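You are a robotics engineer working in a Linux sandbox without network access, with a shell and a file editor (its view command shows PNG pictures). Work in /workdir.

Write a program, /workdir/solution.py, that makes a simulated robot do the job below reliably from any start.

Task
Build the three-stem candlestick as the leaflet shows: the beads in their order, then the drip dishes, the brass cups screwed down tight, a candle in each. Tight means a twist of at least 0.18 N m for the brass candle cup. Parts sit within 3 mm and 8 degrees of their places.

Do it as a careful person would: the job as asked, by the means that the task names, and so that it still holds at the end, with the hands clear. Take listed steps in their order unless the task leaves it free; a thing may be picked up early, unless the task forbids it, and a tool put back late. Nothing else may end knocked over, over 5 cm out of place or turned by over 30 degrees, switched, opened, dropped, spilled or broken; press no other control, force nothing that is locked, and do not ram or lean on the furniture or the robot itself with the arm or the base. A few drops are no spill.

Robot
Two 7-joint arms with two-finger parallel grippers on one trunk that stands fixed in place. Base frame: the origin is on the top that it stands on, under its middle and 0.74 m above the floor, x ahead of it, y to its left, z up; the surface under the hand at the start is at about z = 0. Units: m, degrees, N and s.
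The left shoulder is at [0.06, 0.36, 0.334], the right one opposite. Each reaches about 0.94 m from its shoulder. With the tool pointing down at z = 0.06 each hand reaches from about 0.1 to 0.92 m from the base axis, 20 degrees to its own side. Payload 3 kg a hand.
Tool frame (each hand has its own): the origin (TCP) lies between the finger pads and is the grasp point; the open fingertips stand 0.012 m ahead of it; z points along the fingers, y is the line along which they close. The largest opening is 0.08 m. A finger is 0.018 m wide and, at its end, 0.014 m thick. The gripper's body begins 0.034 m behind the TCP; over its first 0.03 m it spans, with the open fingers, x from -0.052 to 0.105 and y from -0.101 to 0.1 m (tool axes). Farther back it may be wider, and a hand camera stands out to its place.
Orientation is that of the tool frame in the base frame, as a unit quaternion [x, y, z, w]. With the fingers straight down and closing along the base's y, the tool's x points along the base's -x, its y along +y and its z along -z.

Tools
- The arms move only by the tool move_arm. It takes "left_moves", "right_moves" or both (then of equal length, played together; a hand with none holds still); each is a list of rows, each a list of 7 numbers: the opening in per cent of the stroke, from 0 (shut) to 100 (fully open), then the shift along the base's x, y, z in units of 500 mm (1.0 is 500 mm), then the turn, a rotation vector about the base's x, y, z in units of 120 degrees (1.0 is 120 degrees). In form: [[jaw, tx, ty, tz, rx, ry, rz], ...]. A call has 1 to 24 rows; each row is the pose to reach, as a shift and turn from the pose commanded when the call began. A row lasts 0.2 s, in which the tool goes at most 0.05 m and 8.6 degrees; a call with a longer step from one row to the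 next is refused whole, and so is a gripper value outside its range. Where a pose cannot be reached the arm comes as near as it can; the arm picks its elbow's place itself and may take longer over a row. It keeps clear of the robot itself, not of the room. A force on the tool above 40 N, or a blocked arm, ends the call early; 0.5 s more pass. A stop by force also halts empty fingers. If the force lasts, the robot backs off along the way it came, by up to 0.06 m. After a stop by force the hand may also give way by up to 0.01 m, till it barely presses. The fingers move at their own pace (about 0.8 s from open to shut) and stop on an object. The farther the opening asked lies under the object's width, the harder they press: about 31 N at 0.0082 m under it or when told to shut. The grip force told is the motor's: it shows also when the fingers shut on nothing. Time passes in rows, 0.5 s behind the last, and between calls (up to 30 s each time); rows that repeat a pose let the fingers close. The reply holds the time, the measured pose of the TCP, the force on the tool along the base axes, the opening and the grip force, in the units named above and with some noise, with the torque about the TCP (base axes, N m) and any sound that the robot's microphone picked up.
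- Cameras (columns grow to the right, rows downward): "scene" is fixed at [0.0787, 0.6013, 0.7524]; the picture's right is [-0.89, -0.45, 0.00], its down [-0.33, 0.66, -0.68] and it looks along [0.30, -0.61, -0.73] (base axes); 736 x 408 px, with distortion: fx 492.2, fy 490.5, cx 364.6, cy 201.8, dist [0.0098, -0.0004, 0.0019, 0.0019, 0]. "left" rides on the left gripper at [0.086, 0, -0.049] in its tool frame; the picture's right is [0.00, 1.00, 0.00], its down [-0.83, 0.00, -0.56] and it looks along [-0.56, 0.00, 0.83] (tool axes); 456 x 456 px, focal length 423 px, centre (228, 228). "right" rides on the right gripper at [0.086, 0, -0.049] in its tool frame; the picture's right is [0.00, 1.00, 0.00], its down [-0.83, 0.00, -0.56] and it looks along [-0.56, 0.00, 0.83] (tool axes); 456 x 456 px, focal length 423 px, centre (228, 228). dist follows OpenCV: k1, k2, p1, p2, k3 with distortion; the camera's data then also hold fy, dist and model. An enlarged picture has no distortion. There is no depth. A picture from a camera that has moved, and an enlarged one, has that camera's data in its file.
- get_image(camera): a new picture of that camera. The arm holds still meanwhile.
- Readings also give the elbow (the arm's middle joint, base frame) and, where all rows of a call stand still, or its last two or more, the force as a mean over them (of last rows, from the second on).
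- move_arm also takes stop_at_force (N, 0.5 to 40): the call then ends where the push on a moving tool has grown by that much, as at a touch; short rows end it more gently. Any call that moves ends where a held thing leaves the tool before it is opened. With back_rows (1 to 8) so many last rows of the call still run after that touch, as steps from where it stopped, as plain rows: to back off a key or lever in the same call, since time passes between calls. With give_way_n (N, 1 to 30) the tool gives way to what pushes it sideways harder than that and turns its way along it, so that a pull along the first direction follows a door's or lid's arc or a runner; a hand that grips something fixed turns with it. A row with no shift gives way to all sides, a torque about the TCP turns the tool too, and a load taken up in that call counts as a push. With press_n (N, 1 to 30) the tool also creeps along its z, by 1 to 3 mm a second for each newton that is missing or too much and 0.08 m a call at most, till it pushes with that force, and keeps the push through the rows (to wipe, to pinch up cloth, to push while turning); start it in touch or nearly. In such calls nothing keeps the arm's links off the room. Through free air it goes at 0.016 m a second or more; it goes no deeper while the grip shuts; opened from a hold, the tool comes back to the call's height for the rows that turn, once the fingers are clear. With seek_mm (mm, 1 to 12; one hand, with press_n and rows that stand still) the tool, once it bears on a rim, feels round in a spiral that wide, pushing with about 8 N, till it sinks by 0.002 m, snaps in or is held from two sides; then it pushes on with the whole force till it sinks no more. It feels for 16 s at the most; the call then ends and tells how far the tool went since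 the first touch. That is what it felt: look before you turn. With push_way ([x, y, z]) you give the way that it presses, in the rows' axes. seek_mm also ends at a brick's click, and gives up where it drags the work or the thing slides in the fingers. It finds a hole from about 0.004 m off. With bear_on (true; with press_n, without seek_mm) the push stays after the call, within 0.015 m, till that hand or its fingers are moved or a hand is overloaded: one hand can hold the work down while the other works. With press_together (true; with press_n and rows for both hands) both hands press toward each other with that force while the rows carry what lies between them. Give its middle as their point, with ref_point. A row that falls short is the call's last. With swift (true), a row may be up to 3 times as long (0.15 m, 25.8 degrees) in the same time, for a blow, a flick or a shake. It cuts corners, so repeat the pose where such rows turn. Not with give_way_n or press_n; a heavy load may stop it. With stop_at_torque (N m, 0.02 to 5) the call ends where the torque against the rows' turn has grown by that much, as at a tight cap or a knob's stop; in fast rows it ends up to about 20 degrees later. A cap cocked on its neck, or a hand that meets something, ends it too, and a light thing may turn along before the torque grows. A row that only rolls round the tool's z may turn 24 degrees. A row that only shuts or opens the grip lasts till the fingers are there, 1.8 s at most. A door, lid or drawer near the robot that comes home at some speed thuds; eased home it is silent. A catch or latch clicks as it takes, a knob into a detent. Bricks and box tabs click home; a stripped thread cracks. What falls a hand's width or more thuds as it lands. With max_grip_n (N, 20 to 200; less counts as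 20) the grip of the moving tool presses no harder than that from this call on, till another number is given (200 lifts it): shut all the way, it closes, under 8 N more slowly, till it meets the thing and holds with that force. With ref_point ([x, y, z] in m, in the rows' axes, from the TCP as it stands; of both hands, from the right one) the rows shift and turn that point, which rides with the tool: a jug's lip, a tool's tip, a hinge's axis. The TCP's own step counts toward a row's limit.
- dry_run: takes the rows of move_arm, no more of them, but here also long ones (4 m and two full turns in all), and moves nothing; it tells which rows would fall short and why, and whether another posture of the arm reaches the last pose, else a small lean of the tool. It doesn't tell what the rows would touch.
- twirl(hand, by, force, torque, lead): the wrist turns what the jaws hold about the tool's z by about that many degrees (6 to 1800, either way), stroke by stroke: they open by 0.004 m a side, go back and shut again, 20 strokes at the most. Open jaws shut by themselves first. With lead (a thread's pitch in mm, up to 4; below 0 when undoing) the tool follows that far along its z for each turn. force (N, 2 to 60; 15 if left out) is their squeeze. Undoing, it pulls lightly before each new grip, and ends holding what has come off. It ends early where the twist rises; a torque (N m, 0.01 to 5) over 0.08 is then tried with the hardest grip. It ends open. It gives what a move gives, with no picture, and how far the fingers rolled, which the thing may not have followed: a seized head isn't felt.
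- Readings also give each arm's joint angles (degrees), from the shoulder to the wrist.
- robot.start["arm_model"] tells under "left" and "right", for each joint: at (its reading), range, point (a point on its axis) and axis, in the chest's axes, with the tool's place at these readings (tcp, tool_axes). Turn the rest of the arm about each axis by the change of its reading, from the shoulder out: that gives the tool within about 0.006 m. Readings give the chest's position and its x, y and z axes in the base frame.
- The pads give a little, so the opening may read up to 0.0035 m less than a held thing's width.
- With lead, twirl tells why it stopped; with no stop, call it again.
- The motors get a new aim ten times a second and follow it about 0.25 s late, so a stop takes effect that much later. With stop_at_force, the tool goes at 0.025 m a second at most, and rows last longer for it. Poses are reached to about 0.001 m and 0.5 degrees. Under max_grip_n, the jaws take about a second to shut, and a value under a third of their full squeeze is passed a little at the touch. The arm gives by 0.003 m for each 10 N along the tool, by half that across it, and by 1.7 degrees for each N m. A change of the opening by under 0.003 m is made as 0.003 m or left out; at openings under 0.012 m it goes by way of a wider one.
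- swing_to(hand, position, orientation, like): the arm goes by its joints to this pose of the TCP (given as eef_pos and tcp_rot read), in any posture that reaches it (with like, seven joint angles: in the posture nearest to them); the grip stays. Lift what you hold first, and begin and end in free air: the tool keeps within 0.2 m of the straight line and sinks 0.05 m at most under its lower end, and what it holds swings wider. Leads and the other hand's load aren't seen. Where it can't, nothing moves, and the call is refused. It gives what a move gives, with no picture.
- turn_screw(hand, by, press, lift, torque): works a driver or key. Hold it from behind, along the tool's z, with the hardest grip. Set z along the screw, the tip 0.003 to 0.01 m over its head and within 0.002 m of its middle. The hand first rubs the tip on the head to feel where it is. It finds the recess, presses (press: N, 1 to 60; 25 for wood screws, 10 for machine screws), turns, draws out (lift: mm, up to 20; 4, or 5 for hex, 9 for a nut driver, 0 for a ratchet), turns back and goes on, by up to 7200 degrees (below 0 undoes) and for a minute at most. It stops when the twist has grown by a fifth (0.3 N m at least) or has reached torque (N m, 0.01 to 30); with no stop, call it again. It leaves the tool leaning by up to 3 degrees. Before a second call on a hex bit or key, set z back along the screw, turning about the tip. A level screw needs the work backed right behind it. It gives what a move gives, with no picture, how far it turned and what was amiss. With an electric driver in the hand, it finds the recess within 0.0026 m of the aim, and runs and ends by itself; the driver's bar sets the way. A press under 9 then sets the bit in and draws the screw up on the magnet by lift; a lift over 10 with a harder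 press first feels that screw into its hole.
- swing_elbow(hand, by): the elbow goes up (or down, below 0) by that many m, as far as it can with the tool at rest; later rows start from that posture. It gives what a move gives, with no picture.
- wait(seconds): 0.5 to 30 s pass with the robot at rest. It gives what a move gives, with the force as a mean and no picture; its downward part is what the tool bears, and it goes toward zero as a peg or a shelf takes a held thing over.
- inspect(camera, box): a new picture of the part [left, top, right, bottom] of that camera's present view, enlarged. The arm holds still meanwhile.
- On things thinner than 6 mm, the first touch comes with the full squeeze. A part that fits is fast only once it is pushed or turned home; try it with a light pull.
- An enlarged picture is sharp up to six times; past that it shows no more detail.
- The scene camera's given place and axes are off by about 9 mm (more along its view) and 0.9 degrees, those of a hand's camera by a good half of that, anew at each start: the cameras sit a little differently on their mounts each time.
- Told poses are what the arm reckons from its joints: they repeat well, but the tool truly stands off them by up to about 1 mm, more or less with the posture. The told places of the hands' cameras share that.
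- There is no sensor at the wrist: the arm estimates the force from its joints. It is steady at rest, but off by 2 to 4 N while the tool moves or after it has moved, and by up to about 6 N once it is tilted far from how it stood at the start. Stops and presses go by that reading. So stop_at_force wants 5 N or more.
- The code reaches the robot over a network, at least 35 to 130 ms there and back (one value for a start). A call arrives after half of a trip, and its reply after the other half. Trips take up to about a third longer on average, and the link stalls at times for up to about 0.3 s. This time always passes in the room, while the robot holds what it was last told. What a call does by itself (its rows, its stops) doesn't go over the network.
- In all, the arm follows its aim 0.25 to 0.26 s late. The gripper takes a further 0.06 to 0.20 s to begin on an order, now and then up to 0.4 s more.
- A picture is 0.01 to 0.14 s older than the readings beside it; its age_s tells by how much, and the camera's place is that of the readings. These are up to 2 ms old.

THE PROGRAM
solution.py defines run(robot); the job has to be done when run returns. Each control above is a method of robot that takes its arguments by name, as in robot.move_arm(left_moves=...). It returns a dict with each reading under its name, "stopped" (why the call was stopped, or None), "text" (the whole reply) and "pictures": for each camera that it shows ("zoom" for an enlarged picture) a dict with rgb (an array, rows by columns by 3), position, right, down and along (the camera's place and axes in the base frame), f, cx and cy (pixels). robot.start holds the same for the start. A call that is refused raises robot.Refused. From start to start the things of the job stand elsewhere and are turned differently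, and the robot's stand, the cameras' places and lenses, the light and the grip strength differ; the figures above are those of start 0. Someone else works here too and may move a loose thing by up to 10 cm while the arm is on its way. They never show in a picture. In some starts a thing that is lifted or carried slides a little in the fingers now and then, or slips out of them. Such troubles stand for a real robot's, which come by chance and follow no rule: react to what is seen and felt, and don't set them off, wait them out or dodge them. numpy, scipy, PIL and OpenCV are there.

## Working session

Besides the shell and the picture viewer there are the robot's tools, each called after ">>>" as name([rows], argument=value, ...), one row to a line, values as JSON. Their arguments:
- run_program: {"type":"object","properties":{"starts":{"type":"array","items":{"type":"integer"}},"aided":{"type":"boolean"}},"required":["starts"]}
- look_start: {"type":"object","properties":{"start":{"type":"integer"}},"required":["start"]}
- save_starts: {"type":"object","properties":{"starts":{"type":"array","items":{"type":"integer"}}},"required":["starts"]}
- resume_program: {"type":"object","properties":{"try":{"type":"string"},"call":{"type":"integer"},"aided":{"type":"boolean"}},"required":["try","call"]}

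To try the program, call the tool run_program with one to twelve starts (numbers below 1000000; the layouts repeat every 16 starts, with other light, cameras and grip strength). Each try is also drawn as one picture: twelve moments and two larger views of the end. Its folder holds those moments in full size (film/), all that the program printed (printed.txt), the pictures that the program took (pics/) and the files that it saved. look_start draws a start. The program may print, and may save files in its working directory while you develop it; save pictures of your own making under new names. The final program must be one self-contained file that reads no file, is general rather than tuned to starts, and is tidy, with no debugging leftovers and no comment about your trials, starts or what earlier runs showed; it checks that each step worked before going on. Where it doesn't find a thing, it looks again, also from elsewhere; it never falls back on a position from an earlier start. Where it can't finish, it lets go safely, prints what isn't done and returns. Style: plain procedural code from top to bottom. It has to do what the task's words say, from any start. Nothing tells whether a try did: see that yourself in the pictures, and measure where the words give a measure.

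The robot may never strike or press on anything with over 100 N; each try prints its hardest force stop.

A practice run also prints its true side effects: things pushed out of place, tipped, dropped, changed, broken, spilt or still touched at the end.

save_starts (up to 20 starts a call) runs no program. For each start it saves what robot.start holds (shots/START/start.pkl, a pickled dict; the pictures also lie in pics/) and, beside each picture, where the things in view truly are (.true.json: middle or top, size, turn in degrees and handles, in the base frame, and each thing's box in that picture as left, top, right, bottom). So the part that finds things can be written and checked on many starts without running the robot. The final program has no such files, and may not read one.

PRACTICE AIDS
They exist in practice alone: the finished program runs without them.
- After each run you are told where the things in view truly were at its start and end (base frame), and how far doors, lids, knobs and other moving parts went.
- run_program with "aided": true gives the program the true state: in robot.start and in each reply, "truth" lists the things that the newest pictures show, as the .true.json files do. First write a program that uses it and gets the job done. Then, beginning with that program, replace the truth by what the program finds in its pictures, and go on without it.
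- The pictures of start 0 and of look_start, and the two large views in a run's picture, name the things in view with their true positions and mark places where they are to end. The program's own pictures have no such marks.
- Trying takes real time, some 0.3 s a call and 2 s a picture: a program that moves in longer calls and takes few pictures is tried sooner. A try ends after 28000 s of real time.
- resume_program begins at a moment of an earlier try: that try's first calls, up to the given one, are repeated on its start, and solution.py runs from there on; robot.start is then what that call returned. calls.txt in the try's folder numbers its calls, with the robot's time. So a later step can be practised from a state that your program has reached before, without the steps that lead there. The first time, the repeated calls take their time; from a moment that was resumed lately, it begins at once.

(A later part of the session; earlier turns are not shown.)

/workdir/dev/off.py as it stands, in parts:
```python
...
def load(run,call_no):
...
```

View /workdir/runs/053_start77/film.png

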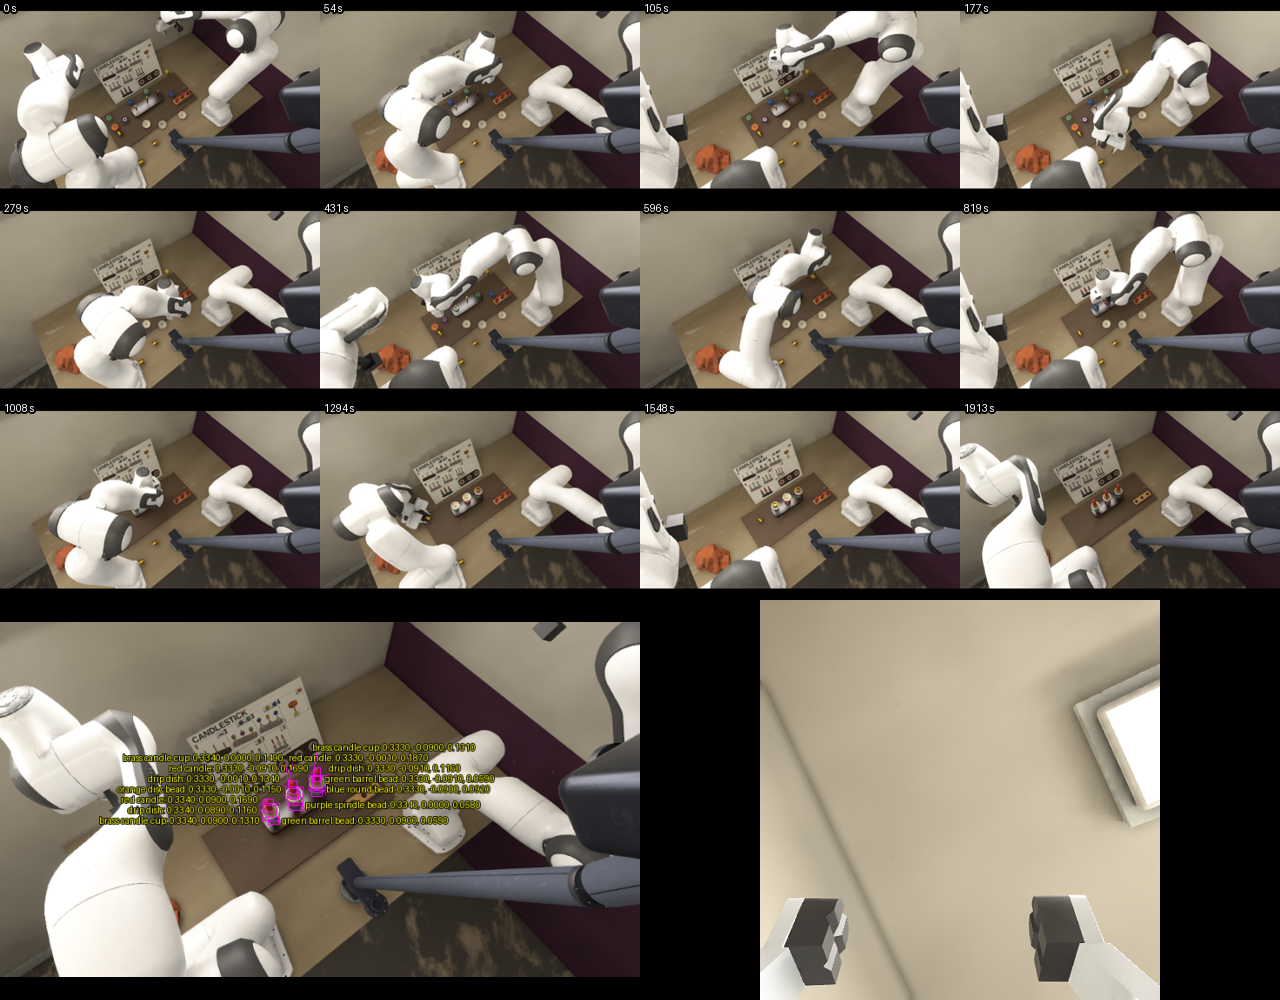

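```bash
cd /workdir; ls runs/053_start77/ runs/053_start77/film; ls runs/053_start77/pics | tail -12; tail -30 runs/053_start77/calls.txt | cut -c1-200
```

```text
runs/053_start77/:
calls.txt
film
film.png
pics
printed.txt
solution.py

runs/053_start77/film:
00_0s.png
01_54s.png
02_105s.png
03_177s.png
04_279s.png
05_431s.png
06_596s.png
07_819s.png
08_1008s.png
09_1294s.png
10_1548s.png
11_1913s.png
968_right.json
968_right.png
969_zoom.json
969_zoom.png
978_right.json
978_right.png
979_zoom.json
979_zoom.png
996_right.json
996_right.png
997_zoom.json
997_zoom.png
1102 1880.8 s swing_to
1103 1882.0 s wait
1104 1882.1 s get_image
1105 1882.2 s inspect
1106 1883.6 s wait
1107 1883.7 s get_image
1108 1883.8 s inspect
1109 1887.3 s swing_to
1110 1888.4 s wait
1111 1888.5 s get_image
1112 1888.7 s inspect
1113 1890.0 s wait
1114 1890.2 s get_image
1115 1890.3 s inspect
1116 1894.2 s swing_to
1117 1895.3 s wait
1118 1895.5 s get_image
1119 1895.6 s inspect
1120 1897.0 s wait
1121 1897.1 s get_image
1122 1898.7 s swing_to
1123 1899.8 s wait
1124 1900.0 s get_image
1125 1900.1 s inspect
1126 1904.2 s swing_to
1127 1905.3 s wait
1128 1905.4 s get_image
1129 1905.5 s inspect
1130 1907.4 s wait
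1131 1912.6 s swing_to
```

```bash
cd /workdir && cat > /tmp/m.py <<'E'
import sys,glob,os,cv2,numpy as np
ims=[]
for run in sys.argv[1:]:
    F=sorted([f for f in glob.glob(f'runs/{run}/pics/*.png') if 'zoom' not in f and 'scene' not in f],key=lambda f:int(os.path.basename(f).split('_')[0]))
    ims+=[cv2.imread(f) for f in F[-8:]]
ims=[cv2.resize(i,(456,456)) for i in ims]
cv2.imwrite('view/a.png',np.vstack([np.hstack(ims[i:i+4]) for i in range(0,len(ims),4)]))
E
python3 /tmp/m.py 053_start77
```

```text
(no output)
```

View /workdir/view/a.png

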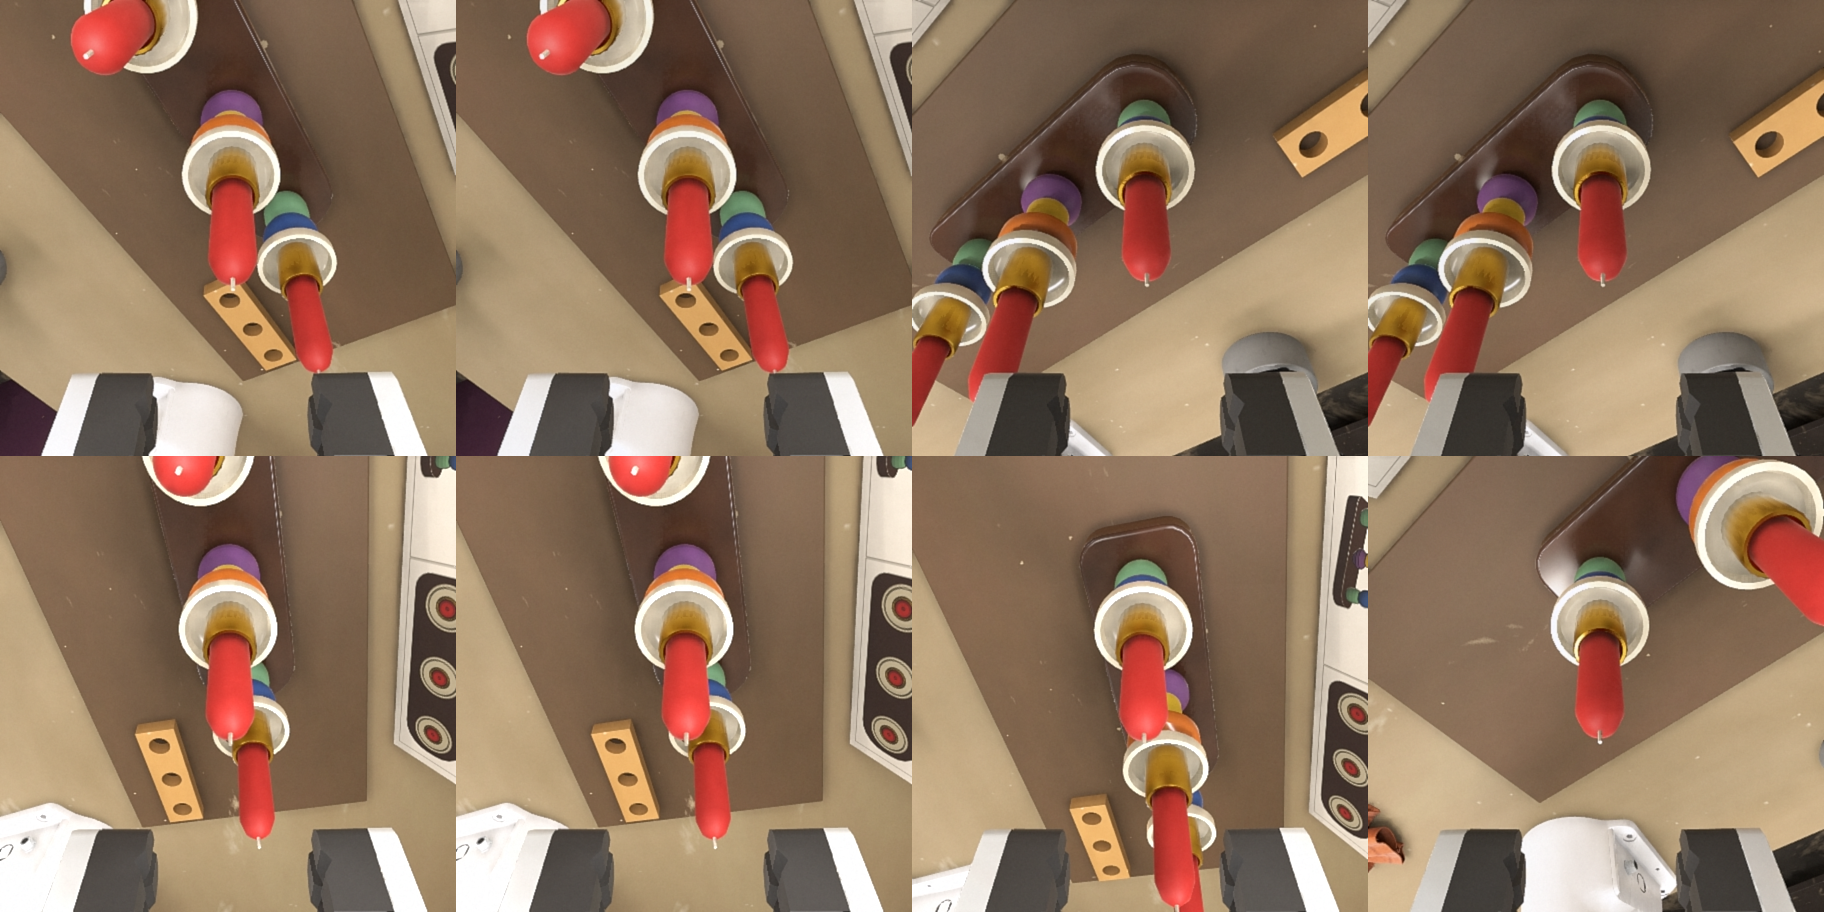

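```bash
cd /workdir && cat > /tmp/m2.py <<'E'
import glob,json,cv2,numpy as np
ims=[]
for s in range(16):
    best=None
    for f in glob.glob(f'shots/{s}/pics/*.true.json'):
        d=json.load(open(f)); L=d if isinstance(d,list) else d.get('things') or list(d.values())[0]
        for o in L:
            if 'leaflet' in o['name']:
                b=o['box']; a=(b[2]-b[0])*(b[3]-b[1])*(3 if 'scene' in f else 1)
                if not best or a>best[0]: best=(a,f,b)
    if not best:
        ims.append(cv2.resize(cv2.imread(f'shots/{s}/pics/000_scene.png'),(480,360))); continue
    im=cv2.imread(best[1].replace('.true.json','.png')); b=[max(0,int(v)) for v in best[2]]
    ims.append(cv2.resize(im[b[1]:b[3],b[0]:b[2]],(480,360),interpolation=cv2.INTER_CUBIC))
cv2.imwrite('view/a.png',np.vstack([np.hstack(ims[i:i+4]) for i in range(0,16,4)]))
E
python3 /tmp/m2.py
```

```text
(no output)
```

View /workdir/view/a.png

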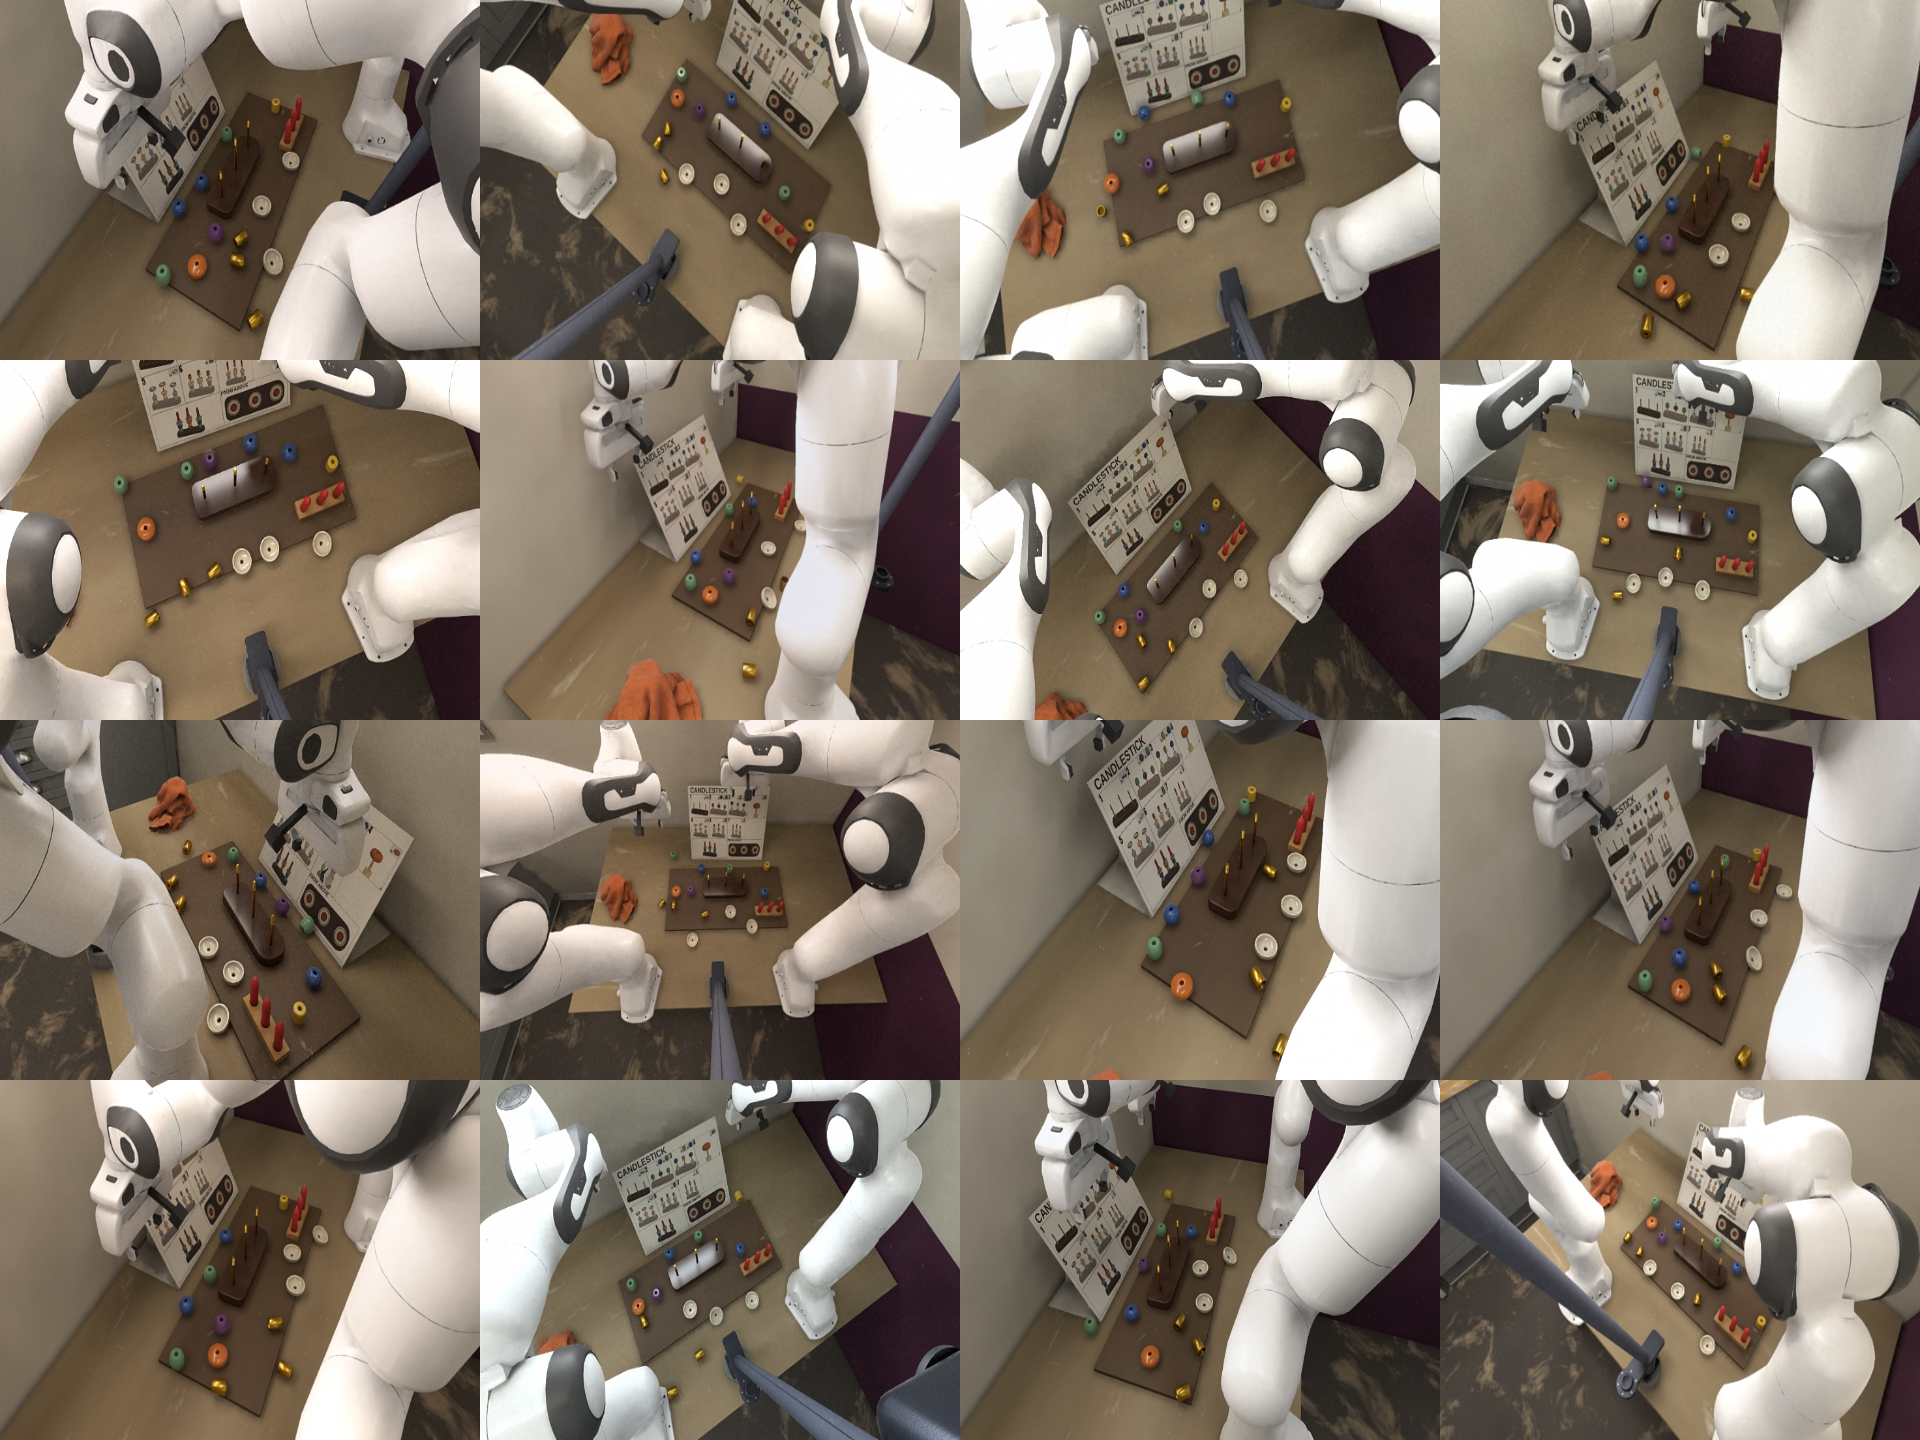

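```bash
cd /workdir && cat > /tmp/m2.py <<'E'
import glob,json,cv2,numpy as np,os
ims=[]
for s in range(64,80):
    run=glob.glob(f'runs/05[13]_start{s}')[0]
    L=json.load(open(glob.glob(f'shots/{s%16}/pics/*scene.true.json')[0])); L=L if isinstance(L,list) else L.get('things') or list(L.values())[0]
    best=None
    # hand pictures that look at the leaflet
    stand={0:(.385,0)}.get(0)
    for f in glob.glob(run+'/pics/*.png'):
        if 'zoom' in f or '000_' in f: continue
        im=cv2.imread(f); hsv=cv2.cvtColor(im,cv2.COLOR_BGR2HSV); d=json.load(open(f[:-3]+'json'))
        if d['position'][2]<.35: continue
        g=cv2.cvtColor(im,cv2.COLOR_BGR2GRAY); e=cv2.Canny(g,120,240)>0
        near=cv2.blur(((hsv[...,1]<45)&(hsv[...,2]>150)).astype(np.float32),(15,15))>.35
        sc=(e&near)[:360].sum()
        if not best or sc>best[0]: best=(sc,im)
    ims.append(best[1])
cv2.imwrite('view/a.png',np.vstack([np.hstack(ims[i:i+4]) for i in range(0,16,4)]))
E
python3 /tmp/m2.py
```

```text
(no output)
```

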